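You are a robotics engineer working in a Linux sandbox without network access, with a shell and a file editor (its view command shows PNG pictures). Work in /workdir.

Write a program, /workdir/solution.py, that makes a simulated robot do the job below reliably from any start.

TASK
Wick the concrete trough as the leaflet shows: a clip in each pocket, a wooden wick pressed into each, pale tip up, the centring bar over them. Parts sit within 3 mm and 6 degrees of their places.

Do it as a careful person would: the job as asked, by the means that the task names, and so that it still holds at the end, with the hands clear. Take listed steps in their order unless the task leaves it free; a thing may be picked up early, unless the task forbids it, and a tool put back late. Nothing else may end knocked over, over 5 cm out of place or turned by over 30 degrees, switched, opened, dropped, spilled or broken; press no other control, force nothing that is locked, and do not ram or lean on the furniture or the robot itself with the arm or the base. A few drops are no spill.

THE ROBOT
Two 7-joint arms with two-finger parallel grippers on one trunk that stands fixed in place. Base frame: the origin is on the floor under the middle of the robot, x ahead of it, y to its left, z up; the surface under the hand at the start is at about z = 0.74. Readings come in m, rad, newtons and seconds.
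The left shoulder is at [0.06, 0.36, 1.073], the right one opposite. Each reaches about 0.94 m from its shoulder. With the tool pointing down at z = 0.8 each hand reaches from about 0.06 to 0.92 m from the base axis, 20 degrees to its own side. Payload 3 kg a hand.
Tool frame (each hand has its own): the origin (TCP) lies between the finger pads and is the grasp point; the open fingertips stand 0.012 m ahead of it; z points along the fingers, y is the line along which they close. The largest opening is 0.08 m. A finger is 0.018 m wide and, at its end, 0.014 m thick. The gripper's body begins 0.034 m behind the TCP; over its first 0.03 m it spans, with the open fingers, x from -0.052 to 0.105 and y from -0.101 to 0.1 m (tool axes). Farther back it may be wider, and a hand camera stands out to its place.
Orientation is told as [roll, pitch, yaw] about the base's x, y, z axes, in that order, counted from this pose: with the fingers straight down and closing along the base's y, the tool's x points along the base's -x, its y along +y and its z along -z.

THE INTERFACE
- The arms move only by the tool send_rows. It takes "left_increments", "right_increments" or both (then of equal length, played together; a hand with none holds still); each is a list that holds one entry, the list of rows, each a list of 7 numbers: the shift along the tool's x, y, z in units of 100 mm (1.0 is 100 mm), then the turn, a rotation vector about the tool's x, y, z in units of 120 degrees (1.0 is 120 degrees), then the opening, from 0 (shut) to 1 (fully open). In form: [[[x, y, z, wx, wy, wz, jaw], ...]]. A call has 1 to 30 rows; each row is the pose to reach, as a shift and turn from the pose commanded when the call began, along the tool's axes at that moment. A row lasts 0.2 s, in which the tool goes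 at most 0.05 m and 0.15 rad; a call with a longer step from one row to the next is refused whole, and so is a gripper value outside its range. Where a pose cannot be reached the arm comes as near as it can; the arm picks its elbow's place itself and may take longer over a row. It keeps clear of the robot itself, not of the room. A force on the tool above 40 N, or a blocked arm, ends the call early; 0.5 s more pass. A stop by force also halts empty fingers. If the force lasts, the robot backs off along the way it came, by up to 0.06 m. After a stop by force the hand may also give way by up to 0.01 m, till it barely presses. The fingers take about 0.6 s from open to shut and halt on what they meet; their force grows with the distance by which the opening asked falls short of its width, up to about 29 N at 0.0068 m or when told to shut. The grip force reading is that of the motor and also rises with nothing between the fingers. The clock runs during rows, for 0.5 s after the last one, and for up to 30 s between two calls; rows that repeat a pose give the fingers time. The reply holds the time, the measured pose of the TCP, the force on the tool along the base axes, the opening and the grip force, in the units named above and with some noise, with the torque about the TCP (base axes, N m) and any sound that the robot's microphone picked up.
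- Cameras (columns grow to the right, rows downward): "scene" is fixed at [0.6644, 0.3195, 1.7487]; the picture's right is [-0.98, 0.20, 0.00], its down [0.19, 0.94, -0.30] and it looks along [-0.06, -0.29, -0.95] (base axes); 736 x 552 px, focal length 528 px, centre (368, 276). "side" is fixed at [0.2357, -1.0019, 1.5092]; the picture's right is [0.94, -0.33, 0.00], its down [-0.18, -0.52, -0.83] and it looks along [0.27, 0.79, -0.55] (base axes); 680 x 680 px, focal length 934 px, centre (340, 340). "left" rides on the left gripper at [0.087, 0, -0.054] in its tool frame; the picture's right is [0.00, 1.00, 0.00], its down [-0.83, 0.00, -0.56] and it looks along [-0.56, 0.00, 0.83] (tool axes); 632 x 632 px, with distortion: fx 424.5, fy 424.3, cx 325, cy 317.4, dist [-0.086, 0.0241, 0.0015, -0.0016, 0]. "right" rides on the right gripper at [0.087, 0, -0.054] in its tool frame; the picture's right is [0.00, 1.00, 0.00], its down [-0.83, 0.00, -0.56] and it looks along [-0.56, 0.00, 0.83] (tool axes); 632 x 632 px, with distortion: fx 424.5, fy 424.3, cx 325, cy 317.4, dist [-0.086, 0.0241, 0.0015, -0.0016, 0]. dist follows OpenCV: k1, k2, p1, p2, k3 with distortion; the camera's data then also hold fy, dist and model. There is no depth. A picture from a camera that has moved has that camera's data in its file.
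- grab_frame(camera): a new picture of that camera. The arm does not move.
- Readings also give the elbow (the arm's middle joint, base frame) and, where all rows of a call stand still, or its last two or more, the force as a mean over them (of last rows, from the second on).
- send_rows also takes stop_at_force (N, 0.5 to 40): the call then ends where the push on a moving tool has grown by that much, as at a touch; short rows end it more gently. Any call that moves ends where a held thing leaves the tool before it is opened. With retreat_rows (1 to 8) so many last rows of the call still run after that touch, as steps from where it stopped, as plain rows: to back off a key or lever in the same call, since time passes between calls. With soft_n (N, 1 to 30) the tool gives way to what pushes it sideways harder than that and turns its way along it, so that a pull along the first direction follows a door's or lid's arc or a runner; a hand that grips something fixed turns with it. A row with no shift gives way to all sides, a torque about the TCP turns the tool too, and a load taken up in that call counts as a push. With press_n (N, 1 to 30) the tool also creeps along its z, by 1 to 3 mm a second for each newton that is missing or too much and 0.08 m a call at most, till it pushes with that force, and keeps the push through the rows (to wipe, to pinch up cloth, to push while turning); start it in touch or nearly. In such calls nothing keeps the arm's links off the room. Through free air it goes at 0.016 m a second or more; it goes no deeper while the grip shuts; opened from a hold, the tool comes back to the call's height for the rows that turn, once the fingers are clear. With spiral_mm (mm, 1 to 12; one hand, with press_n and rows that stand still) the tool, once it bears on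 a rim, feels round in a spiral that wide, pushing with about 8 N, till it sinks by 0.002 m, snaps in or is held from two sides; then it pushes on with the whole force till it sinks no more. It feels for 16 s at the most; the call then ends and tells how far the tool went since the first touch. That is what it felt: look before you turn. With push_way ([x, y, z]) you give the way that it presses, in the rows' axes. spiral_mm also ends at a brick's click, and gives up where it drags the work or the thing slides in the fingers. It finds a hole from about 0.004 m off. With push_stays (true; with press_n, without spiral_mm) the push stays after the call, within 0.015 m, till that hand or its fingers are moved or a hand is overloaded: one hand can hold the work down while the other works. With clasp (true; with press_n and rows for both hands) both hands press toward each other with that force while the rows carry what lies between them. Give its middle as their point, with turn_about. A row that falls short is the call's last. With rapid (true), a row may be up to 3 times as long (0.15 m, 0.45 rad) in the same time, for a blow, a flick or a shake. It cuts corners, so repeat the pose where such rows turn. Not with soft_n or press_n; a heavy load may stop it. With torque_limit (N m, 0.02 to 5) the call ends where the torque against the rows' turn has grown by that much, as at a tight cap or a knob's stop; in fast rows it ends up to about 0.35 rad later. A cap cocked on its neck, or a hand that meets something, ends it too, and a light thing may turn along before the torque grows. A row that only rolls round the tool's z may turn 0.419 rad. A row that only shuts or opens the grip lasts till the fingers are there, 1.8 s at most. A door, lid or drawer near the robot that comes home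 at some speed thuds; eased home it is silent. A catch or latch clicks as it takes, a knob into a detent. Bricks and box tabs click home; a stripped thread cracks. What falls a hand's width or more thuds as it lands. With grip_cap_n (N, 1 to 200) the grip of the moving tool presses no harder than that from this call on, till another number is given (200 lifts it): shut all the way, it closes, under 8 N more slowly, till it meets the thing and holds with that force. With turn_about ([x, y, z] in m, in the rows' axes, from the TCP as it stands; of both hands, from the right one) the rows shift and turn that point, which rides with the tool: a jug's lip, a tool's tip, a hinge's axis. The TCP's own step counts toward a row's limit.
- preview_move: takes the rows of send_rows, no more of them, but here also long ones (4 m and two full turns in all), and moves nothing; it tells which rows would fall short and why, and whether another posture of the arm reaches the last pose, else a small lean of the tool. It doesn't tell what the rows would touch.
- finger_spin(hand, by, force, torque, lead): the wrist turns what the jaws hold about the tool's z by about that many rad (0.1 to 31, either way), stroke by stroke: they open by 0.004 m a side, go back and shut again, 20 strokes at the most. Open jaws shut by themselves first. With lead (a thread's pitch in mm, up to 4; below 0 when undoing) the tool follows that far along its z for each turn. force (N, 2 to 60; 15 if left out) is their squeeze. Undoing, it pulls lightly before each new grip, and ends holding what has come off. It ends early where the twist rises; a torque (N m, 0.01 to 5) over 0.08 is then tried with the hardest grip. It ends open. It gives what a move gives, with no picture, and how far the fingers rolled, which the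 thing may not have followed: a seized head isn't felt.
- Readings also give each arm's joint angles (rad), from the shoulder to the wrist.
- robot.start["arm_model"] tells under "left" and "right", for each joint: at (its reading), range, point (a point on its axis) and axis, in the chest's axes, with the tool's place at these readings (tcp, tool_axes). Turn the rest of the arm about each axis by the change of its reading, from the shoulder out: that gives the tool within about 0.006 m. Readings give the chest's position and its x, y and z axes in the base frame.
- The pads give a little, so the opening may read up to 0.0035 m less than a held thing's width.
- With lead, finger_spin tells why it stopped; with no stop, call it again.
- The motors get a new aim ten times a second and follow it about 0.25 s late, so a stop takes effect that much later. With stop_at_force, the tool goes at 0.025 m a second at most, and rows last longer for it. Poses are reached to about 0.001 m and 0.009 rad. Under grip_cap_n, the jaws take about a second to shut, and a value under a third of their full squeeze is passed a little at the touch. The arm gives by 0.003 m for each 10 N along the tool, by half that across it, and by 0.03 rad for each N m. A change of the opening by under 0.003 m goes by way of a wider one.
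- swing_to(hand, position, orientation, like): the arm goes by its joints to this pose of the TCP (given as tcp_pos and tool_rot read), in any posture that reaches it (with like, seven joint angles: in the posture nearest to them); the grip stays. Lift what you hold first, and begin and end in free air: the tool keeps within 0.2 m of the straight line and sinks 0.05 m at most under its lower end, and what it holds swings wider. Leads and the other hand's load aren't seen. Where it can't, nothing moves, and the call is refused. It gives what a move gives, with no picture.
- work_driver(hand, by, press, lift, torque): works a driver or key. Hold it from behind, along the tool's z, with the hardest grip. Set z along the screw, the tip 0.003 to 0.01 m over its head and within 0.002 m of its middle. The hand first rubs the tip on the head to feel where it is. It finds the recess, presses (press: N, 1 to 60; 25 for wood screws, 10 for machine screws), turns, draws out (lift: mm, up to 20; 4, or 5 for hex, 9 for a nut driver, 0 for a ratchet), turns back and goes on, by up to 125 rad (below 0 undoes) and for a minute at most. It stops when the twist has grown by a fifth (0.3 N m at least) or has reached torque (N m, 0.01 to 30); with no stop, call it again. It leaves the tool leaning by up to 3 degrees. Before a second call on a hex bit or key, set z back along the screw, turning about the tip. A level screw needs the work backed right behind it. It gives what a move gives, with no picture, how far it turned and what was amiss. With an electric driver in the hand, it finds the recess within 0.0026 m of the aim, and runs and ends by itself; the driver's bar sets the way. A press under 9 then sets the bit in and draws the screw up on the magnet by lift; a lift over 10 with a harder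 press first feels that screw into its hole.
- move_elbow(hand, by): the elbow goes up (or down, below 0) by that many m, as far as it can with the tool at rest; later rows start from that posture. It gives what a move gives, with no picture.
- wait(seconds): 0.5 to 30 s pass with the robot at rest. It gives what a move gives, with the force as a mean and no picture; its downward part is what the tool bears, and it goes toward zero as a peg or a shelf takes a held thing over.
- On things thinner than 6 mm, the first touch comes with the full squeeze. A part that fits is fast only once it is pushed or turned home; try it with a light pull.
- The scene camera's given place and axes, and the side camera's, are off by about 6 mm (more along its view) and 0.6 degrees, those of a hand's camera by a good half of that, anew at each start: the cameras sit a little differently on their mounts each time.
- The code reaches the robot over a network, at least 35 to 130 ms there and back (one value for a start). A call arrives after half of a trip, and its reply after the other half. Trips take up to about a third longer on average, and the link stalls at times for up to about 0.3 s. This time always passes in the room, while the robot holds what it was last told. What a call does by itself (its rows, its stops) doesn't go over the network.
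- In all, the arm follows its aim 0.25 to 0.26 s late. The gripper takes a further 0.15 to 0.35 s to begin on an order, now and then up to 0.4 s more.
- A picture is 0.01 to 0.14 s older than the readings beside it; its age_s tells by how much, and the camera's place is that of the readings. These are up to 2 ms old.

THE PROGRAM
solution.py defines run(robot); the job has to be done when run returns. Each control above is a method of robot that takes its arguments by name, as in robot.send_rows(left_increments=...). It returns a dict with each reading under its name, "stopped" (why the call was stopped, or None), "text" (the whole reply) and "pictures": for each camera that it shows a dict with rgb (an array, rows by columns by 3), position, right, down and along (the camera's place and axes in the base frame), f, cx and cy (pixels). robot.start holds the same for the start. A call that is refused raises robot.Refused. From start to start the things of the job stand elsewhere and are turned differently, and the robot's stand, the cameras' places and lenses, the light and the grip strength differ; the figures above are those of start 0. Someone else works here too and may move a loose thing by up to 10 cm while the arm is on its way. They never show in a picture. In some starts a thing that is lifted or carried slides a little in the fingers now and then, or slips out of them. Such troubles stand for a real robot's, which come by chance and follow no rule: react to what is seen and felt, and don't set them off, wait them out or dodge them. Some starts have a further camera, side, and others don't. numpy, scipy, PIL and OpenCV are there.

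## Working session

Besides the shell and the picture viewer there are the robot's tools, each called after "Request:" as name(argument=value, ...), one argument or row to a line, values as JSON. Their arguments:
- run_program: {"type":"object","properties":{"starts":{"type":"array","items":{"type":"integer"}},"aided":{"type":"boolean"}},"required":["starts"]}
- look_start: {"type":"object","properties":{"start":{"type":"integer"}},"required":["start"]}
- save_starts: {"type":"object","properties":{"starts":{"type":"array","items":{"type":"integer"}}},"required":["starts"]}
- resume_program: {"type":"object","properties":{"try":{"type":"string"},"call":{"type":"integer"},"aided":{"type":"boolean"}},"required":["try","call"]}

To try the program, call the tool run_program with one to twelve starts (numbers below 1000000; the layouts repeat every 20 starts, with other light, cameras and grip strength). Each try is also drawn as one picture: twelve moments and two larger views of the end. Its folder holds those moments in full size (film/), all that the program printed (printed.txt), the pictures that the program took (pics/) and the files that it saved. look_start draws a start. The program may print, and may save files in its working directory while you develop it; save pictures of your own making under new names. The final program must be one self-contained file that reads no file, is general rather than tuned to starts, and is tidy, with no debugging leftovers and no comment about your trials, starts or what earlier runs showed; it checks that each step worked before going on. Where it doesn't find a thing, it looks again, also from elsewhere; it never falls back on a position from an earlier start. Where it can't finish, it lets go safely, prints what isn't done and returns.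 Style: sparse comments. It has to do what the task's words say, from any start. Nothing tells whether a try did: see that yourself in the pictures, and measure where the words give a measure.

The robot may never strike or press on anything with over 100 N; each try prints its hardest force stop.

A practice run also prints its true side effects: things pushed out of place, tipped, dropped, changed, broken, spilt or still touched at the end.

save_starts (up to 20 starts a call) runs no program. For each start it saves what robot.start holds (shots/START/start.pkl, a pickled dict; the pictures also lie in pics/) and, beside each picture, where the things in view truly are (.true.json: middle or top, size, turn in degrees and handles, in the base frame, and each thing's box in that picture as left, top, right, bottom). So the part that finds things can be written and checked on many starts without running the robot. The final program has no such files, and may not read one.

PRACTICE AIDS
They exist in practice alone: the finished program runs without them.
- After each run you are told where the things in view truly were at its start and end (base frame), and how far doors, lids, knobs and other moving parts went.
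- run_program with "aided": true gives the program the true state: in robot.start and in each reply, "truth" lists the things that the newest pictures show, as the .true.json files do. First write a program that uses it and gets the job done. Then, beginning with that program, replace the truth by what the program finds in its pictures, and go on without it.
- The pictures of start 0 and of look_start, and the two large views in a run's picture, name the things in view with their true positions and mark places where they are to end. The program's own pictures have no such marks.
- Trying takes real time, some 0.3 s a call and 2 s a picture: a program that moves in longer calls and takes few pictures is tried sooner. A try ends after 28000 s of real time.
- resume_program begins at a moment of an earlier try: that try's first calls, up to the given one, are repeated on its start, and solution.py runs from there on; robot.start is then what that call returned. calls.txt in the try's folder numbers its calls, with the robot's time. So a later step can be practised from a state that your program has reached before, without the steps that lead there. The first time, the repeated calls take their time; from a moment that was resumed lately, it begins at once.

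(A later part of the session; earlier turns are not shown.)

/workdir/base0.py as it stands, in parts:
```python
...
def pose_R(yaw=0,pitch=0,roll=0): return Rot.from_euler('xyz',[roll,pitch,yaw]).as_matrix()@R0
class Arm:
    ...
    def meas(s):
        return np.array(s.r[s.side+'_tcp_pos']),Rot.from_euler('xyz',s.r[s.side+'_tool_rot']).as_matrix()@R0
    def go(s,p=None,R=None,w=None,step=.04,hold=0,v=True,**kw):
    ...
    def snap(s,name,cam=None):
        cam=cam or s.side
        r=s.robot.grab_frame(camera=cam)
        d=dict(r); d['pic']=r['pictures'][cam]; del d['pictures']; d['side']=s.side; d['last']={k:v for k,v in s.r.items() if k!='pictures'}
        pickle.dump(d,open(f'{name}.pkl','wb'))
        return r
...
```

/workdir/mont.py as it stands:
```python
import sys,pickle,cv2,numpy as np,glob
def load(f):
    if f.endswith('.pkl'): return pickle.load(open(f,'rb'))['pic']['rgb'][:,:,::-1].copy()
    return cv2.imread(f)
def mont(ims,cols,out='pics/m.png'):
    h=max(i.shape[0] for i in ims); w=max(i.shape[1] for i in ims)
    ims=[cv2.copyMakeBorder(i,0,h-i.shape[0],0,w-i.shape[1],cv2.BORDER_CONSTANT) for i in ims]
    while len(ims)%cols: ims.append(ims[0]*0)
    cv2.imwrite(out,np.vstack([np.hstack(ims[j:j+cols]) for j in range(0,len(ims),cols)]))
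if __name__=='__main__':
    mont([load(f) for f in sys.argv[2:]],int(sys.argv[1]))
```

View /workdir/pics/a.png

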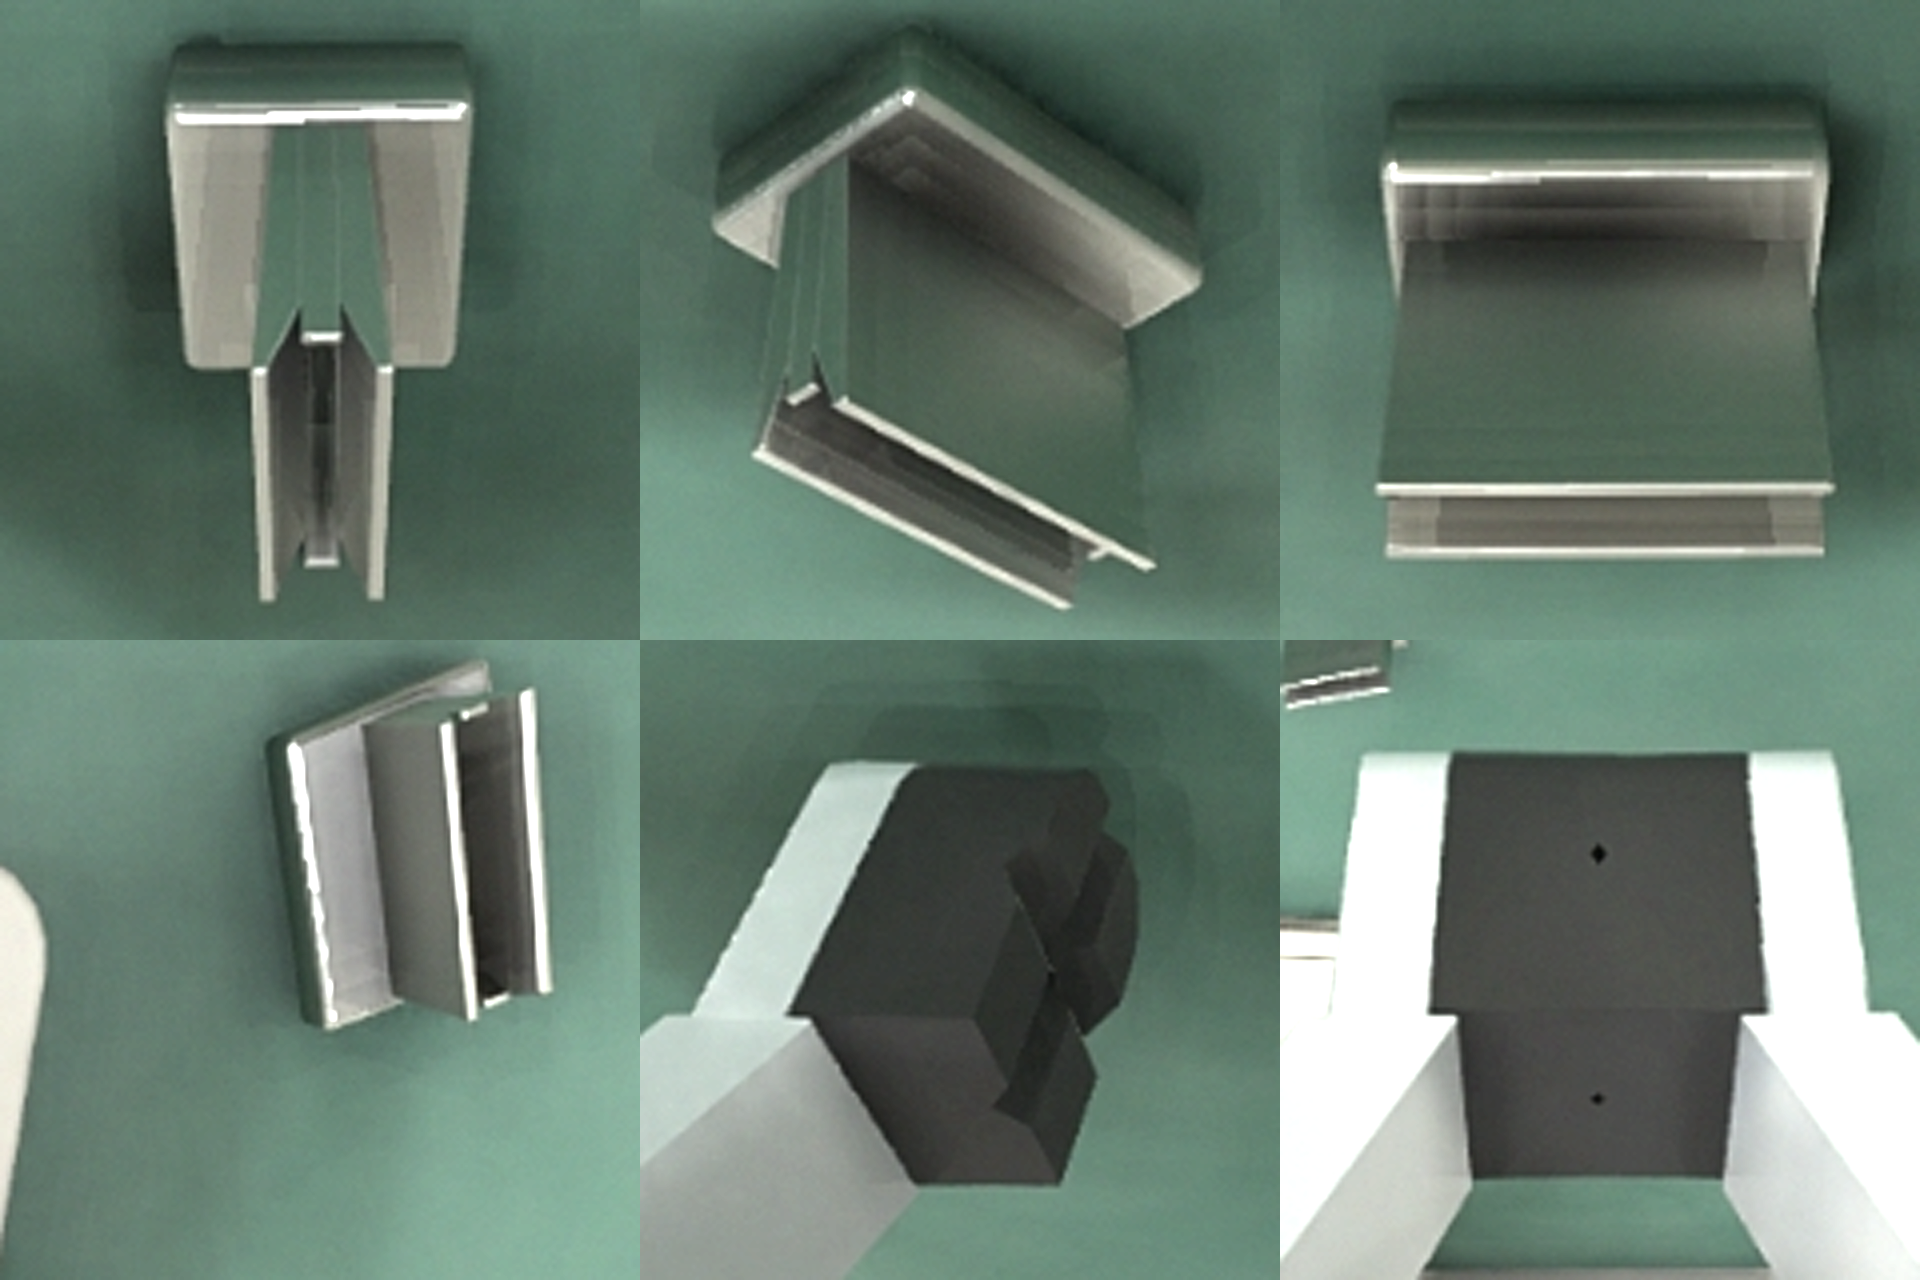

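```bash
cd /workdir; cat > ba.py <<'E'
import numpy as np, cv2, pickle
from scipy.spatial.transform import Rotation as Rot
from scipy.optimize import least_squares
from scipy.ndimage import map_coordinates
from mont import mont
class V:
    def __init__(s,p):
        if isinstance(p,str): p=pickle.load(open(p,'rb'))['pic']
        s.p=p; s.rgb=p['rgb']; s.R=Rot.from_matrix(np.c_[p['right'],p['down'],p['along']]).as_matrix(); s.t=np.array(p['position'])
        s.im=cv2.GaussianBlur(p['rgb'].astype(np.float32),(0,0),.7)
    def proj(s,P,he=np.zeros(6),fs=1):
        R=s.R@Rot.from_rotvec(he[3:6]).as_matrix(); t=s.t+s.R@he[:3]
        c=(P-t)@R; x=c[:,0]/c[:,2]; y=c[:,1]/c[:,2]; k1,k2,p1,p2,_=s.p['dist']; r=x*x+y*y; g=1+k1*r+k2*r*r
        return np.c_[(x*g+2*p1*x*y+p2*(r+2*x*x))*s.p['f']*fs+s.p['cx'],(y*g+p1*(r+2*y*y)+2*p2*x*y)*s.p['fy']*fs+s.p['cy']]
    def search(s,uv,n,rad):
        k=np.arange(-rad-1,rad+1.01,.25); Q=(uv[:,None]+k[None,:,None]*n[:,None]).astype(np.float32)
        pr=cv2.remap(s.im,Q[...,0],Q[...,1],cv2.INTER_CUBIC); g=np.linalg.norm(pr[:,4:]-pr[:,:-4],axis=2); k=k[2:-2]
        j=g.argmax(1); ok=(j>0)&(j<len(k)-1)&(g.max(1)>5)&(uv>6).all(1)&(uv<625).all(1)
        j=j.clip(1,len(k)-2); i=np.arange(len(j)); a,b,c=g[i,j-1],g[i,j],g[i,j+1]
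        return k[j]+.25*np.clip(.5*(a-c)/(a-2*b+c-1e-9),-1,1),ok
def seg(a,b,n,m=.08):
    a,b=np.array(a,float),np.array(b,float); t=np.linspace(m,1-m,n)[:,None]
    return np.c_[a+(b-a)*t,np.tile((b-a)/np.linalg.norm(b-a),(n,1))]
def rect(cx,cy,a,b,z,na,nb,ma=.08,mb=.15):
    return np.vstack([seg((cx-a,cy+s*b,z),(cx+a,cy+s*b,z),na,ma) for s in(-1,1)]+[seg((cx+s*a,cy-b,z),(cx+s*a,cy+b,z),nb,mb) for s in(-1,1)])
def place(M,x,y,yaw,z=.74):
    R=Rot.from_euler('z',yaw,degrees=True).as_matrix(); return np.c_[M[:,:3]@R.T/1e3+[x/1e3,y/1e3,z],M[:,3:]@R.T]
def fit(views,model,par,free,rads=(12,8,5,3,2,2)):
    par=dict(dict(tx=0,ty=0,tz=0,rx=0,ry=0,rz=0,fs=0),**par)
    def he(p): return np.array([p[k] for k in 'tx ty tz rx ry rz'.split()])/1e3
    for rad in rads:
        obs=[]
        for i,v in enumerate(views):
            M=model(par,i); uv=v.proj(M[:,:3],he(par),1+par['fs']/1e3); t=v.proj(M[:,:3]+M[:,3:]*1e-4,he(par),1+par['fs']/1e3)-uv; n=np.c_[-t[:,1],t[:,0]]; n/=np.linalg.norm(n,axis=1)[:,None]
            d,ok=v.search(uv,n,rad); obs.append((uv+d[:,None]*n,n,ok))
        def res(x,sp=False):
            p=dict(par,**dict(zip(free,x)))
            r=[((v.proj(model(p,i)[:,:3],he(p),1+p['fs']/1e3)-o[0])*o[1]).sum(1)[o[2]] for i,(v,o) in enumerate(zip(views,obs))]
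            return r if sp else np.concatenate(r+[he(p)*1e3/np.array([4,4,4,6,6,6])*.5])
        r=least_squares(res,[par[k] for k in free],loss='cauchy',f_scale=max(.4,rad/5)); par.update(zip(free,r.x))
    print({k:round(float(par[k]),2) for k in free}); print('mad',[round(float(np.median(abs(a))),2) for a in res(r.x,True)])
    ims=[]
    for i,v in enumerate(views):
        im=v.rgb[:,:,::-1].copy()
        for u in v.proj(model(par,i)[:,:3],he(par),1+par['fs']/1e3): cv2.circle(im,tuple(np.round(u).astype(int)),0,(0,0,255),-1)
        ims.append(im)
    mont(ims,3); par['he']=he(par); return par
HE='tx ty tz rx ry rz'.split()
E
cat > t1.py <<'E'
from ba import *
R='runs/002_start0/'
vs=[V(R+n+'.pkl') for n in 'tr0 tr1 tr2 tr3 shut'.split()]
def m0(p,i): return place(np.vstack([rect(0,0,p['a'],p['b'],p['h'],30,12),rect(0,0,p['ai'],p['bi'],p['h'],30,12)]),p['x'],p['y'],p['yaw'])
def m1(p,i): return np.vstack([m0(p,i)]+[place(rect(k*p['pitch'],0,p['pa'],p['pb'],p['pz'],6,5),p['x'],p['y'],p['yaw']) for k in(-1,0,1)])
p=dict(x=652,y=44,yaw=83,a=110,b=46,ai=100,bi=36,h=46,pitch=60,pa=13.5,pb=9.5,pz=12)
p=fit(vs,m0,p,HE+['x','y','yaw'],(8,8,6,4))
p=fit(vs,m0,p,HE+'x y yaw a b ai bi h'.split(),(6,4,3,2,2))
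p=fit(vs,m1,p,'pitch pa pb pz'.split(),(8,6,4,3,2))
p=fit(vs,m1,p,HE+'x y yaw a b ai bi h pitch pa pb pz'.split(),(2,1.5,1.5))
pickle.dump(p,open('heL.pkl','wb'))
fit(vs,m1,p,HE+'x y yaw a b ai bi h pitch pa pb pz fs'.split(),(2,1.5,1.5))
E
python3 t1.py
cat base0.py - > solution.py <<'E'
def run(robot):
    L=Arm(robot,'left'); d=np.radians
    def rep(r):
        p=robot.grab_frame(camera='left')['pictures']['left']
        Rc=np.c_[p['right'],p['down'],p['along']]; M=np.array([[0,1,0],[-.8274,0,-.5616],[-.5616,0,.8274]]).T
        Rt=Rc@M.T; t=p['position']-Rt@[.0869,0,-.0537]
        print(r['time_s'],'tcp',((r['left_tcp_pos']-L.p)*1e3).round(1),'cam',((t-L.p)*1e3).round(1),r['left_tool_rot'],(Rot.from_matrix(Rt@L.R.T).as_rotvec()*1e3).round(1),r['chest position'],r['chest axes'][0],r['left_force'])
    for p,y in (([.6,.2,.9],0),([.6,.1,.85],-60),([.5,.1,.85],60)):
        rep(L.go(p,pose_R(d(y)),v=False))
        for k in range(2): rep(robot.wait(seconds=.5))
        rep(L.go(hold=3,v=False))
        for dd in ([.0005,0,0],[0,.0005,0],[0,0,-.005],[0,0,-.005],[-.001,0,0]):
            print(' step',dd,end=' '); rep(L.go(L.p+dd,hold=1,v=False))
E
```

```text
{'tx': -0.1, 'ty': -2.47, 'tz': 4.01, 'rx': -6.7, 'ry': 0.48, 'rz': 0.75, 'x': 651.09, 'y': 44.98, 'yaw': 82.89}
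mad [0.88, 1.34, 1.28, 0.41, 0.48]
{'tx': -0.03, 'ty': -3.29, 'tz': 2.41, 'rx': -5.72, 'ry': 2.58, 'rz': -2.38, 'x': 650.97, 'y': 45.52, 'yaw': 83.13, 'a': 109.84, 'b': 45.85, 'ai': 101.12, 'bi': 37.1, 'h': 45.34}
mad [0.18, 0.19, 0.14, 0.15, 0.1]
{'pitch': 62.0, 'pa': 13.64, 'pb': 9.61, 'pz': 12.21}
mad [0.18, 0.2, 0.14, 0.15, 0.14]
{'tx': -0.06, 'ty': -3.18, 'tz': 2.22, 'rx': -5.48, 'ry': 2.88, 'rz': -2.67, 'x': 651.0, 'y': 45.56, 'yaw': 83.14, 'a': 109.87, 'b': 45.87, 'ai': 101.16, 'bi': 37.11, 'h': 45.47, 'pitch': 62.02, 'pa': 13.64, 'pb': 9.62, 'pz': 12.32}
mad [0.18, 0.18, 0.14, 0.14, 0.14]
{'tx': -0.03, 'ty': -3.2, 'tz': 2.14, 'rx': -5.59, 'ry': 2.75, 'rz': -2.6, 'x': 651.01, 'y': 45.55, 'yaw': 83.14, 'a': 109.88, 'b': 45.87, 'ai': 101.17, 'bi': 37.11, 'h': 45.45, 'pitch': 62.02, 'pa': 13.64, 'pb': 9.62, 'pz': 12.32, 'fs': 0.55}
mad [0.18, 0.18, 0.14, 0.13, 0.14]
```

Request:
run_program(
  starts=[0],
  aided=true,
)

```text
start 0: the program ran to its end; ended at 34 s after 54 calls; force stops 0; side effects: none; picture: runs/003_start0/film.png
truly, at the start (base frame, m): concrete trough middle [0.652, 0.044, 0.763], turned 83.0 degrees; wick clip middle [0.687, 0.4, 0.751], turned 28.0 degrees; wick clip middle [0.67, 0.263, 0.751], turned 58.0 degrees; wick clip middle [0.755, 0.143, 0.751], turned 106.0 degrees; centring bar middle [0.487, -0.25, 0.748], turned -131.0 degrees; wooden wick middle [0.698, -0.217, 0.781], turned -87.0 degrees; wooden wick middle [0.7, -0.267, 0.781], turned -87.0 degrees; wooden wick middle [0.703, -0.317, 0.781], turned -87.0 degrees; wick block middle [0.702, -0.267, 0.753], turned -87.0 degrees; leaflet middle [0.953, -0.069, 0.873], turned -95.0 degrees
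truly, at the end (base frame, m): concrete trough middle [0.652, 0.044, 0.763], turned 83.0 degrees; wick clip middle [0.687, 0.4, 0.751], turned 28.0 degrees; wick clip middle [0.67, 0.263, 0.751], turned 58.0 degrees; wick clip middle [0.755, 0.143, 0.751], turned 106.0 degrees; centring bar middle [0.487, -0.25, 0.748], turned -131.0 degrees; wooden wick middle [0.698, -0.217, 0.781], turned -87.0 degrees; wooden wick middle [0.7, -0.267, 0.781], turned -87.0 degrees; wooden wick middle [0.703, -0.317, 0.781], turned -87.0 degrees; wick block middle [0.702, -0.267, 0.753], turned -87.0 degrees; leaflet middle [0.953, -0.069, 0.873], turned -95.0 degrees
044] [ 2.8 -1.7  3.8] [-0.0, -0.0, 1.073] [1.0, 0.0, 0.0] [0.0, 0.4, -0.5]
14.6 tcp [ 0.2 -0.5 -1.1] cam [ 0.1  0.3 -1.4] [0.004, 0.0, -1.044] [ 2.8 -1.7  3.8] [-0.0, -0.0, 1.073] [1.0, 0.0, 0.0] [1.0, -1.4, -0.7]
16.0 tcp [ 0.2 -0.5 -1.1] cam [ 0.1  0.3 -1.4] [0.004, 0.0, -1.044] [ 2.8 -1.7  3.8] [-0.0, -0.0, 1.073] [1.0, 0.0, 0.0] [0.2, 0.4, 0.1]
 step [0.0005, 0, 0] 17.0 tcp [ 1.  -0.5 -1.1] cam [ 0.6 -0.  -1.4] [0.004, 0.0, -1.044] [ 2.9 -1.3  3.6] [-0.0, -0.0, 1.073] [1.0, 0.0, 0.0] [0.6, 0.0, -0.5]
 step [0, 0.0005, 0] 18.0 tcp [ 0.9  0.  -1. ] cam [ 0.8  0.7 -1.4] [0.004, 0.0, -1.044] [ 2.8 -1.8  4.2] [-0.0, -0.0, 1.073] [1.0, 0.0, 0.0] [-1.3, -0.1, -0.6]
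 step [0, 0, -0.005] 19.0 tcp [ 1.2  0.  -0.5] cam [ 0.8  0.5 -0.7] [0.004, 0.0, -1.044] [ 2.7 -1.6  3.9] [-0.0, -0.0, 1.073] [1.0, 0.0, 0.0] [-0.1, 0.2, -0.3]
 step [0, 0, -0.005] 20.1 tcp [0.1 0.2 0.4] cam [-0.3  0.8  0.2] [0.004, 0.0, -1.044] [ 2.6 -1.9  3.7] [-0.0, -0.0, 1.073] [1.0, 0.0, 0.0] [-0.3, 0.5, -0.5]
 step [-0.001, 0, 0] 21.1 tcp [-0.1  0.3  0.3] cam [-0.2  1.   0.3] [0.004, 0.0, -1.044] [ 2.7 -1.8  4. ] [-0.0, -0.0, 1.073] [1.0, 0.0, 0.0] [-1.1, -0.4, -0.4]
25.1 tcp [-0.1  0.5  0.1] cam [-0.4  1.8  0.4] [-0.003, 0.0, 1.049] [ 0.7 -3.3  0.6] [-0.0, -0.0, 1.073] [1.0, 0.0, 0.0] [-0.5, 0.2, 0.2]
26.2 tcp [-0.2  0.5 -0.2] cam [-0.5  1.9  0.1] [-0.004, 0.0, 1.044] [ 1.3 -2.3 -3.1] [-0.0, -0.0, 1.073] [1.0, 0.0, 0.0] [-0.7, 0.6, -0.1]
27.3 tcp [-0.2  0.5 -0.1] cam [-0.5  1.8  0.2] [-0.004, 0.0, 1.044] [ 1.3 -2.4 -3.1] [-0.0, -0.0, 1.073] [1.0, 0.0, 0.0] [-0.3, -0.6, 0.1]
28.7 tcp [-0.2  0.5 -0.1] cam [-0.5  1.8  0.1] [-0.004, 0.0, 1.044] [ 1.3 -2.3 -3.1] [-0.0, -0.0, 1.073] [1.0, 0.0, 0.0] [-0.9, 0.2, -0.1]
 step [0.0005, 0, 0] 29.7 tcp [-0.7  0.5 -0.1] cam [-1.   1.9  0.1] [-0.004, 0.0, 1.044] [ 1.3 -2.3 -3.1] [-0.0, -0.0, 1.073] [1.0, 0.0, 0.0] [0.1, 0.2, -0.2]
 step [0, 0.0005, 0] 30.8 tcp [-0.7  0.  -0.1] cam [-1.   1.3  0.1] [-0.004, 0.0, 1.044] [ 1.3 -2.3 -3.1] [-0.0, -0.0, 1.073] [1.0, 0.0, 0.0] [0.5, 0.5, -0.5]
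 step [0, 0, -0.005] 31.8 tcp [ 0.1 -0.4 -0.5] cam [-0.   0.9 -0.4] [-0.002, 0.0, 1.044] [ 1.4 -1.9 -2.9] [-0.0, -0.0, 1.073] [1.0, 0.0, 0.0] [0.6, 1.7, -0.4]
 step [0, 0, -0.005] 32.8 tcp [ 0.5 -0.3 -0.2] cam [-0.   1.1 -0. ] [-0.004, 0.0, 1.044] [ 1.1 -2.  -2.7] [-0.0, -0.0, 1.073] [1.0, 0.0, 0.0] [-1.1, 0.2, -0.1]
 step [-0.001, 0, 0] 33.8 tcp [ 0.3  0.  -0.2] cam [ 0.2  1.3 -0.1] [-0.004, 0.0, 1.044] [ 1.2 -2.3 -3. ] [-0.0, -0.0, 1.073] [1.0, 0.0, 0.0] [-0.1, 0.7, 0.0]
```

```bash
cd /workdir; cat $(ls -d runs/* | tail -1)/printed.txt
```

```text
1.2 tcp [ 0.8  0.7 -0.3] cam [ 0.7  1.7 -0.7] [0.0, 0.002, 0.0] [ 1.7  1.8 -0.4] [-0.0002, -0.0, 1.073] [1.0, 0.0, 0.0001] [0.0, -0.4, -0.1]
2.3 tcp [ 0.5  0.4 -0.3] cam [ 0.4  1.4 -0.7] [0.0, 0.0, 0.0] [ 1.4  0.  -0.6] [-0.0, -0.0, 1.073] [1.0, 0.0, 0.0] [0.1, 1.1, 0.1]
3.4 tcp [ 0.5  0.4 -0.4] cam [ 0.4  1.4 -0.7] [0.0, 0.0, 0.0] [ 1.5  0.1 -0.5] [-0.0, -0.0, 1.073] [1.0, 0.0, 0.0] [0.0, -0.4, 0.2]
4.8 tcp [ 0.5  0.4 -0.4] cam [ 0.4  1.4 -0.7] [0.0, 0.0, 0.0] [ 1.5  0.1 -0.5] [-0.0, -0.0, 1.073] [1.0, 0.0, 0.0] [-0.3, -0.2, 0.9]
 step [0.0005, 0, 0] 5.9 tcp [ 1.1  0.  -0.5] cam [ 1.1  1.2 -0.8] [0.0, 0.0, 0.0] [ 1.5  0.3 -0.3] [-0.0, -0.0, 1.073] [1.0, 0.0, 0.0] [-0.7, -0.1, 0.0]
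 step [0, 0.0005, 0] 6.9 tcp [ 1.1 -0.5 -0.5] cam [ 1.1  0.7 -0.7] [0.0, 0.0, 0.0] [ 1.5  0.2 -0.3] [-0.0, -0.0, 1.073] [1.0, 0.0, 0.0] [0.1, -0.1, -0.4]
 step [0, 0, -0.005] 7.9 tcp [ 0.5 -0.2  1. ] cam [0.4 0.6 0.6] [0.0, 0.0, 0.0] [ 1.6  0.4 -0.2] [-0.0, -0.0, 1.073] [1.0, 0.0, 0.0] [-0.5, -0.2, 0.4]
 step [0, 0, -0.005] 8.9 tcp [ 0.6 -0.3  0.5] cam [0.4 0.8 0.2] [0.0, 0.0, 0.0] [ 1.5  0.3 -0.3] [-0.0, -0.0, 1.073] [1.0, 0.0, 0.0] [-0.4, 0.3, -0.4]
 step [-0.001, 0, 0] 9.9 tcp [0.5 0.1 0.6] cam [0.7 0.9 0.4] [0.0, 0.0, 0.0] [ 1.4  0.1 -0.1] [-0.0, -0.0, 1.073] [1.0, 0.0, 0.0] [0.2, 0.3, -0.5]
12.3 tcp [ 0.2 -0.5 -1.3] cam [ 0.2  0.3 -1.3] [0.004, 0.002, -1.047] [ 3.8 -1.2  1. ] [-0.0, -0.0, 1.073] [1.0, 0.0, 0.0] [-0.3, -1.0, 0.4]
13.4 tcp [ 0.2 -0.5 -1.1] cam [ 0.1  0.3 -1.3] [0.004, 0.0, -1.044] [ 2.8 -1.7  3.8] [-0.0, -0.0, 1.073] [1.0, 0.0, 0.0] [0.0, 0.4, -0.5]
14.6 tcp [ 0.2 -0.5 -1.1] cam [ 0.1  0.3 -1.4] [0.004, 0.0, -1.044] [ 2.8 -1.7  3.8] [-0.0, -0.0, 1.073] [1.0, 0.0, 0.0] [1.0, -1.4, -0.7]
16.0 tcp [ 0.2 -0.5 -1.1] cam [ 0.1  0.3 -1.4] [0.004, 0.0, -1.044] [ 2.8 -1.7  3.8] [-0.0, -0.0, 1.073] [1.0, 0.0, 0.0] [0.2, 0.4, 0.1]
 step [0.0005, 0, 0] 17.0 tcp [ 1.  -0.5 -1.1] cam [ 0.6 -0.  -1.4] [0.004, 0.0, -1.044] [ 2.9 -1.3  3.6] [-0.0, -0.0, 1.073] [1.0, 0.0, 0.0] [0.6, 0.0, -0.5]
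 step [0, 0.0005, 0] 18.0 tcp [ 0.9  0.  -1. ] cam [ 0.8  0.7 -1.4] [0.004, 0.0, -1.044] [ 2.8 -1.8  4.2] [-0.0, -0.0, 1.073] [1.0, 0.0, 0.0] [-1.3, -0.1, -0.6]
 step [0, 0, -0.005] 19.0 tcp [ 1.2  0.  -0.5] cam [ 0.8  0.5 -0.7] [0.004, 0.0, -1.044] [ 2.7 -1.6  3.9] [-0.0, -0.0, 1.073] [1.0, 0.0, 0.0] [-0.1, 0.2, -0.3]
 step [0, 0, -0.005] 20.1 tcp [0.1 0.2 0.4] cam [-0.3  0.8  0.2] [0.004, 0.0, -1.044] [ 2.6 -1.9  3.7] [-0.0, -0.0, 1.073] [1.0, 0.0, 0.0] [-0.3, 0.5, -0.5]
 step [-0.001, 0, 0] 21.1 tcp [-0.1  0.3  0.3] cam [-0.2  1.   0.3] [0.004, 0.0, -1.044] [ 2.7 -1.8  4. ] [-0.0, -0.0, 1.073] [1.0, 0.0, 0.0] [-1.1, -0.4, -0.4]
25.1 tcp [-0.1  0.5  0.1] cam [-0.4  1.8  0.4] [-0.003, 0.0, 1.049] [ 0.7 -3.3  0.6] [-0.0, -0.0, 1.073] [1.0, 0.0, 0.0] [-0.5, 0.2, 0.2]
26.2 tcp [-0.2  0.5 -0.2] cam [-0.5  1.9  0.1] [-0.004, 0.0, 1.044] [ 1.3 -2.3 -3.1] [-0.0, -0.0, 1.073] [1.0, 0.0, 0.0] [-0.7, 0.6, -0.1]
27.3 tcp [-0.2  0.5 -0.1] cam [-0.5  1.8  0.2] [-0.004, 0.0, 1.044] [ 1.3 -2.4 -3.1] [-0.0, -0.0, 1.073] [1.0, 0.0, 0.0] [-0.3, -0.6, 0.1]
28.7 tcp [-0.2  0.5 -0.1] cam [-0.5  1.8  0.1] [-0.004, 0.0, 1.044] [ 1.3 -2.3 -3.1] [-0.0, -0.0, 1.073] [1.0, 0.0, 0.0] [-0.9, 0.2, -0.1]
 step [0.0005, 0, 0] 29.7 tcp [-0.7  0.5 -0.1] cam [-1.   1.9  0.1] [-0.004, 0.0, 1.044] [ 1.3 -2.3 -3.1] [-0.0, -0.0, 1.073] [1.0, 0.0, 0.0] [0.1, 0.2, -0.2]
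 step [0, 0.0005, 0] 30.8 tcp [-0.7  0.  -0.1] cam [-1.   1.3  0.1] [-0.004, 0.0, 1.044] [ 1.3 -2.3 -3.1] [-0.0, -0.0, 1.073] [1.0, 0.0, 0.0] [0.5, 0.5, -0.5]
 step [0, 0, -0.005] 31.8 tcp [ 0.1 -0.4 -0.5] cam [-0.   0.9 -0.4] [-0.002, 0.0, 1.044] [ 1.4 -1.9 -2.9] [-0.0, -0.0, 1.073] [1.0, 0.0, 0.0] [0.6, 1.7, -0.4]
 step [0, 0, -0.005] 32.8 tcp [ 0.5 -0.3 -0.2] cam [-0.   1.1 -0. ] [-0.004, 0.0, 1.044] [ 1.1 -2.  -2.7] [-0.0, -0.0, 1.073] [1.0, 0.0, 0.0] [-1.1, 0.2, -0.1]
 step [-0.001, 0, 0] 33.8 tcp [ 0.3  0.  -0.2] cam [ 0.2  1.3 -0.1] [-0.004, 0.0, 1.044] [ 1.2 -2.3 -3. ] [-0.0, -0.0, 1.073] [1.0, 0.0, 0.0] [-0.1, 0.7, 0.0]
```

```bash
cd /workdir; cat > t2.py <<'E'
from ba import *
import json,glob,shutil
R='runs/002_start0/'
pL=pickle.load(open('heL.pkl','rb'))
def m0(p,i): return place(np.vstack([rect(0,0,p['a'],p['b'],p['h'],30,12),rect(0,0,p['ai'],p['bi'],p['h'],30,12)]),p['x'],p['y'],p['yaw'])
for f in sorted(glob.glob('runs/003_start0/pics/*left.png'))[10:19]:
    p=json.load(open(f[:-3]+'json')); p['rgb']=cv2.imread(f)[:,:,::-1].copy()
    fit([V(p)],m0,pL,['x','y','yaw'],(4,2,2))
vs=[V(R+n+'.pkl') for n in 'block0 block1 block2 bar0 bar1 bar2'.split()]
def mb(p,i):
    if i<3: return place(rect(0,0,p['a'],p['b'],p['h'],30,12),p['x'],p['y'],p['yaw'])
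    return place(rect(0,0,p['A'],p['B'],p['H'],40,8),p['X'],p['Y'],p['YAW'])
p=dict(x=702,y=-267,yaw=-87,a=80,b=30,h=26,A=121,B=14,H=17,X=487,Y=-250,YAW=-131,sa=12,sb=2,pitch=62,wy=-2.5,wh=74,wa=9.5,wb=1,wp=50,wx=0,bsa=11,bsb=2,pale=6)
p=fit(vs,mb,p,HE+'x y yaw X Y YAW'.split(),(8,6,4,3))
p=fit(vs,mb,p,HE+'x y yaw X Y YAW a b h A B H'.split(),(3,2,2))
def ms(p,i):
    if i<3: return place(np.vstack([np.vstack([seg((k*p['wp']+s*p['wa']+p['wx'],p['wy']*.4,30),(k*p['wp']+s*p['wa']+p['wx'],p['wy'],p['wh']),10) for s in(-1,1) if i==0]+[rect(k*p['wp']+p['wx'],p['wy'],p['wa'],p['wb'],p['wh'],6,2,.1,.4)]+[seg((k*50-9,p['wy']-1,p['wh']-p['pale']),(k*50+9,p['wy']-1,p['wh']-p['pale']),6)]*(i<2)) for k in(-1,0,1)]),p['x'],p['y'],p['yaw'])
    return place(np.vstack([rect(k*p['pitch'],0,p['sa'],p['sb'],p['H'],8,2,.1,.35) for k in(-1,0,1)]),p['X'],p['Y'],p['YAW'])
p=fit(vs,ms,p,'sa sb pitch wy wh wa wb wp wx pale'.split(),(3,2,2,1.5))
pickle.dump(p,open('heR.pkl','wb'))
# orthophotos of the clip
def ortho(v,he,o,ex,ey,r=20,k=15):
    g=(np.arange(2*r*k)/k-r)/1e3; X,Y=np.meshgrid(g,g); P=o+X.reshape(-1,1)*ex+Y.reshape(-1,1)*ey
    uv=v.proj(P,he).astype(np.float32).reshape(2*r*k,2*r*k,2); im=cv2.convertScaleAbs(cv2.remap(v.rgb[:,:,::-1],uv[...,0],uv[...,1],cv2.INTER_CUBIC),alpha=1.6)
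    for a in range(0,2*r*k,5*k): im[a,::3]=(0,0,255); im[::3,a]=(0,0,255)
    return im
vs=[V(R+n+'.pkl') for n in 'clipn0 clipn1 clipn2 clip0 clip1 clip2'.split()]
def mc(p,i): return place(np.vstack([rect(0,s*p['ry_'],p['ra'],p['rb'],p['rh'],10,1,.1,.5) for s in(-1,1)]),p['x'],p['y'],p['yaw'])
p=dict(pL,x=669.3,y=264.3,yaw=58,ry_=2.9,ra=11.7,rb=.5,rh=22)
p=fit(vs,mc,p,'x y yaw rh'.split(),(3,2,2))
p=fit(vs,mc,p,'x y yaw ry_ ra rb rh'.split(),(2,1.5,1,1))
a=np.radians(p['yaw']); ex=np.array([np.cos(a),np.sin(a),0]); ey=np.array([-ex[1],ex[0],0]); ez=np.array([0,0,1.]); o=np.array([p['x'],p['y'],740+p['rh']-22])/1e3
he=pL['he']
vf=V(R+'shut.pkl'); M=np.array([[0,1,0],[-.8274,0,-.5616],[-.5616,0,.8274]]).T; Rt=vf.R@M.T; t=vf.t-Rt@[.0869,0,-.0537]
mont([ortho(vs[0],he,o-ex*p['ra']/1e3+ez*.01,ey,-ez),ortho(vs[0],he,o+ez*.005,ey,ex),ortho(vs[0],he,o+ez*.0195,ey,ex),ortho(vs[2],he,o-ey*.009+ez*.01,ex,-ez),ortho(vs[1],he,o+ez*.005,ey,ex),ortho(vf,he,t+Rt[:,0]*.009,Rt[:,1],Rt[:,2])],3)
E
python3 t2.py | grep -v '^mad \[[0-9.]*\]'
```

```text
{'x': 651.11, 'y': 45.57, 'yaw': 83.17}
{'x': 650.9, 'y': 45.55, 'yaw': 83.13}
{'x': 650.85, 'y': 45.56, 'yaw': 83.14}
{'x': 650.85, 'y': 45.57, 'yaw': 83.14}
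{'x': 650.89, 'y': 45.45, 'yaw': 83.14}
{'x': 650.86, 'y': 45.68, 'yaw': 83.15}
{'x': 651.06, 'y': 45.5, 'yaw': 83.17}
{'x': 650.96, 'y': 45.73, 'yaw': 83.13}
{'x': 650.95, 'y': 45.63, 'yaw': 83.15}
{'tx': -0.17, 'ty': 1.93, 'tz': 1.58, 'rx': 2.08, 'ry': 1.65, 'rz': -1.96, 'x': 701.08, 'y': -266.13, 'yaw': -87.08, 'X': 486.43, 'Y': -249.59, 'YAW': -131.21}
mad [0.14, 0.36, 0.16, 0.14, 0.38, 0.4]
{'tx': 0.91, 'ty': -0.39, 'tz': 18.97, 'rx': -0.52, 'ry': -2.41, 'rz': 0.26, 'x': 700.63, 'y': -266.14, 'yaw': -87.32, 'X': 486.17, 'Y': -249.11, 'YAW': -131.42, 'a': 73.64, 'b': 27.53, 'h': 24.36, 'A': 111.16, 'B': 12.88, 'H': 14.49}
mad [0.18, 0.15, 0.09, 0.09, 0.1, 0.11]
{'sa': 11.08, 'sb': 1.65, 'pitch': 60.53, 'wy': -1.96, 'wh': 71.64, 'wa': 8.76, 'wb': 0.77, 'wp': 51.13, 'wx': -0.04, 'pale': 2.86}
mad [0.1, 0.13, 0.2, 0.2, 0.09, 0.12]
{'x': 669.18, 'y': 264.27, 'yaw': 58.31, 'rh': 21.9}
mad [0.97, 1.08, 0.97, 0.63, 0.76, 0.95]
{'x': 669.29, 'y': 264.08, 'yaw': 58.54, 'ry_': 3.16, 'ra': 11.94, 'rb': 0.41, 'rh': 22.03}
mad [0.23, 0.31, 0.38, 0.74, 0.17, 0.17]
```

View /workdir/pics/m.png

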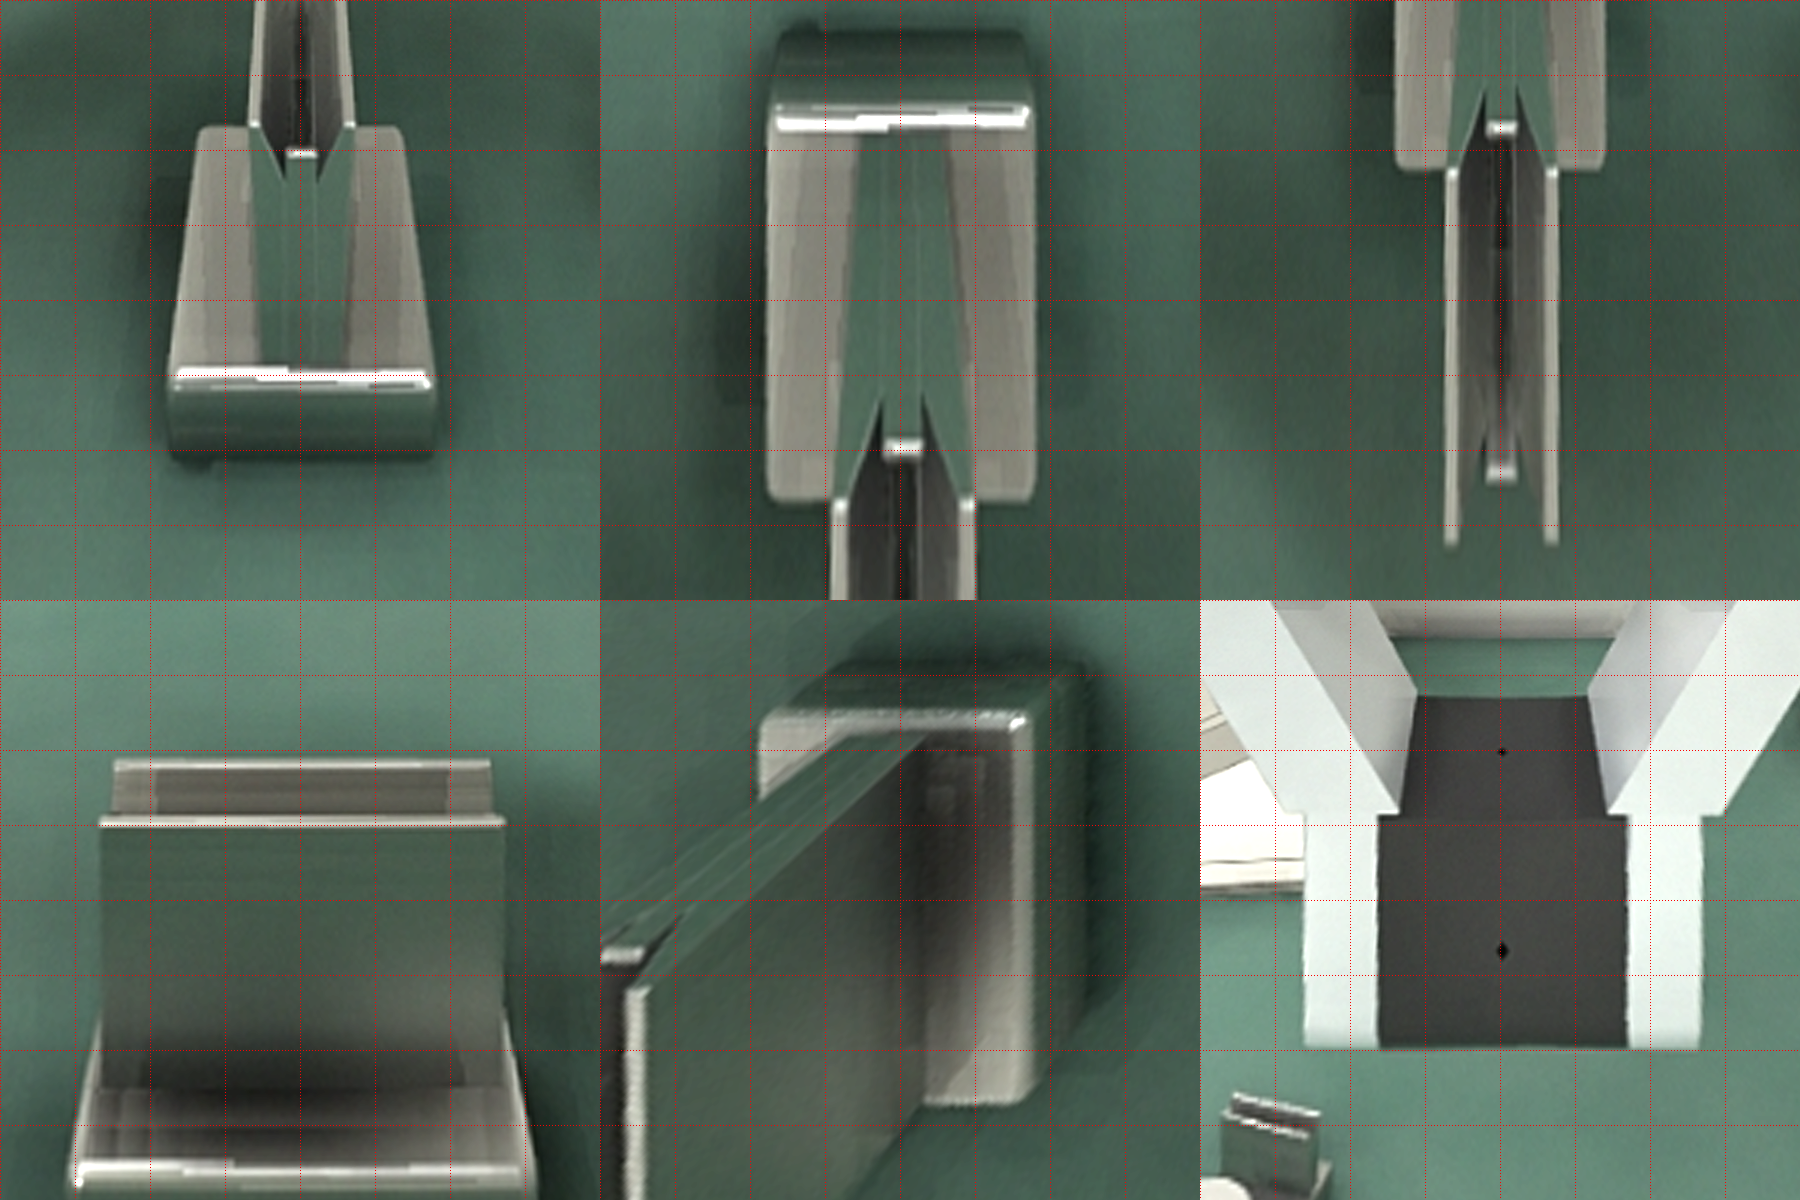

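```bash
cd /workdir; sed -i "s/YAW a b h A B H'/YAW h H'/; /^for f in sorted/,+2d" t2.py; python3 t2.py | head -6 | grep -v mad
cat > base1.py <<'E'
CM=Rot.from_matrix(np.array([[0,1,0],[-.8274,0,-.5616],[-.5616,0,.8274]]).T).as_matrix()
d=np.radians
def cam_tcp(A):
    p=A.robot.grab_frame(camera=A.side)['pictures'][A.side]
    Rt=Rot.from_matrix(np.c_[p['right'],p['down'],p['along']]).as_matrix()@CM.T; t=p['position']-Rt@[.0869,0,-.0537]
    A.off=t-A.meas()[0]
    return t,Rt
def show(A,tag,tg=None):
    r,s=A.r,A.side; p=A.meas()[0]+A.off
    print(tag,r['time_s'],((p-(0 if tg is None else tg))*1e3).round(1),'F',r[s+'_force'],'w',r[s+'_grip_width'],r[s+'_grasp_force'],r['stopped'] or '',[l for l in r['text'].split('\n') if not l.startswith(('left','right','chest','time_s'))] or '')
def mv(A,p,R=None,**k): return A.go(np.array(p)-A.off,R,v=False,**k)
def descend(A,tg,R,hs,tag):
    tg=np.array(tg)
    mv(A,tg+[0,0,hs[0]],R,hold=2); t,Rt=cam_tcp(A)
    Rc=R@Rt.T@A.R
    for h in hs[1:]:
        A.go(A.p+(tg+[0,0,h]-(A.meas()[0]+A.off)),Rc,v=False,hold=1,step=.01)
    t,Rt=cam_tcp(A); print(tag,'cam err',((t-tg)*1e3).round(2),(Rot.from_matrix(Rt@R.T).as_rotvec()*1e3).round(1))
def rel(A,dz,**k): return A.go(A.p+[0,0,dz],v=False,**k)
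TY=83.14; ax=np.array([np.cos(d(TY)),np.sin(d(TY)),0]); TC=np.array([.651,.04556,.7396]); Z=np.array([0,0,1.])
E
cat base0.py base1.py - > solution.py <<'E'
def run(robot):
    L,Rr=Arm(robot,'left'),Arm(robot,'right'); cam_tcp(L); cam_tcp(Rr)
    print(robot.preview_move(left_increments=[[[0,0,1,0,0,0,1],[-6,0,1,0,0,0,1]]]))
    print(robot.preview_move(left_increments=[[[0,0,1,0,0,0,1],[0,0,1,0,0,-1.4,1]]]))
    print(robot.preview_move(left_increments=[[[0,0,1,0,0,0,1]]]))
    mv(Rr,[.5,-.4,1.0])
    for k,(c,y) in enumerate((([.6693,.2641],58.4),([.6863,.4012],28),([.7542,.1443],-74))):
        R=pose_R(d(y)); g=np.array([*c,.7396+.019])
        mv(L,g+Z*.08,R,w=.03); descend(L,g,R,[.025,.012,.005,0],'clip'); L.snap(f'c{k}a')
        L.go(w=0,v=False,hold=3); show(L,'grip',g); rel(L,.07); L.snap(f'c{k}b')
        R=pose_R(d(TY-180)); g=TC+ax*(k-1)*.062+Z*(.0127+.019)
        mv(L,g+Z*.06,R); descend(L,g,R,[.02,.012,.007,.004,.0015],'pocket'); L.snap(f'c{k}c')
        for i in range(4):
            rel(L,-.002,hold=3,step=.001); show(L,' in',g)
            if L.r['left_force'][2]>4: break
        L.snap(f'c{k}d'); L.go(w=.02,v=False,hold=3); show(L,'open',g); rel(L,.07); L.snap(f'c{k}e')
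    mv(L,[.5,.4,1.0],pose_R())
    by=-87.1; bx=np.array([np.cos(d(by)),np.sin(d(by)),0]); bn=np.cross(Z,bx)
    for k in range(3):
        R=pose_R(d(by+180)); g=np.array([.7011,-.2661,.7396+.074-.014])+bx*(k-1)*.05-bn*.0018
        mv(Rr,g+Z*.08,R,w=.025); descend(Rr,g,R,[.035,.012,.005,0],'wick'); Rr.snap(f'w{k}a')
        Rr.go(w=0,v=False,hold=3); show(Rr,'grip',g); rel(Rr,.025,step=.01); rel(Rr,.06); Rr.snap(f'w{k}b')
        R=pose_R(d(TY)); g=TC+ax*(1-k)*.062+Z*(.0087+.022+.052)
        mv(Rr,g+Z*.065,R); descend(Rr,g,R,[.02,.012,.007,.004,.0015],'mouth'); Rr.snap(f'w{k}c')
        for i in range(12):
            rel(Rr,-.002 if k==0 else -.003,hold=3,step=.001); show(Rr,' in',g)
            if Rr.r['right_force'][2]>16: break
        Rr.snap(f'w{k}d'); Rr.go(w=.02,v=False,hold=3); show(Rr,'open',g); rel(Rr,.06); Rr.snap(f'w{k}e')
    mv(Rr,[.48,-.22,.95],pose_R(d(49))); print([t for t in Rr.snap('bar')['truth'] if 'bar' in t['name']])
E
```

```text
{'tx': -0.17, 'ty': 1.93, 'tz': 1.58, 'rx': 2.08, 'ry': 1.65, 'rz': -1.96, 'x': 701.08, 'y': -266.13, 'yaw': -87.08, 'X': 486.43, 'Y': -249.59, 'YAW': -131.21}
{'tx': 0.62, 'ty': 0.63, 'tz': 2.77, 'rx': 0.61, 'ry': -1.85, 'rz': -0.47, 'x': 700.97, 'y': -266.2, 'yaw': -87.25, 'X': 486.26, 'Y': -249.56, 'YAW': -131.36, 'h': 24.37, 'H': 15.68}
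{'sa': 12.11, 'sb': 1.8, 'pitch': 62.04, 'wy': -2.09, 'wh': 72.29, 'wa': 9.62, 'wb': 0.85, 'wp': 50.24, 'wx': -0.03, 'pale': 7.03}
```

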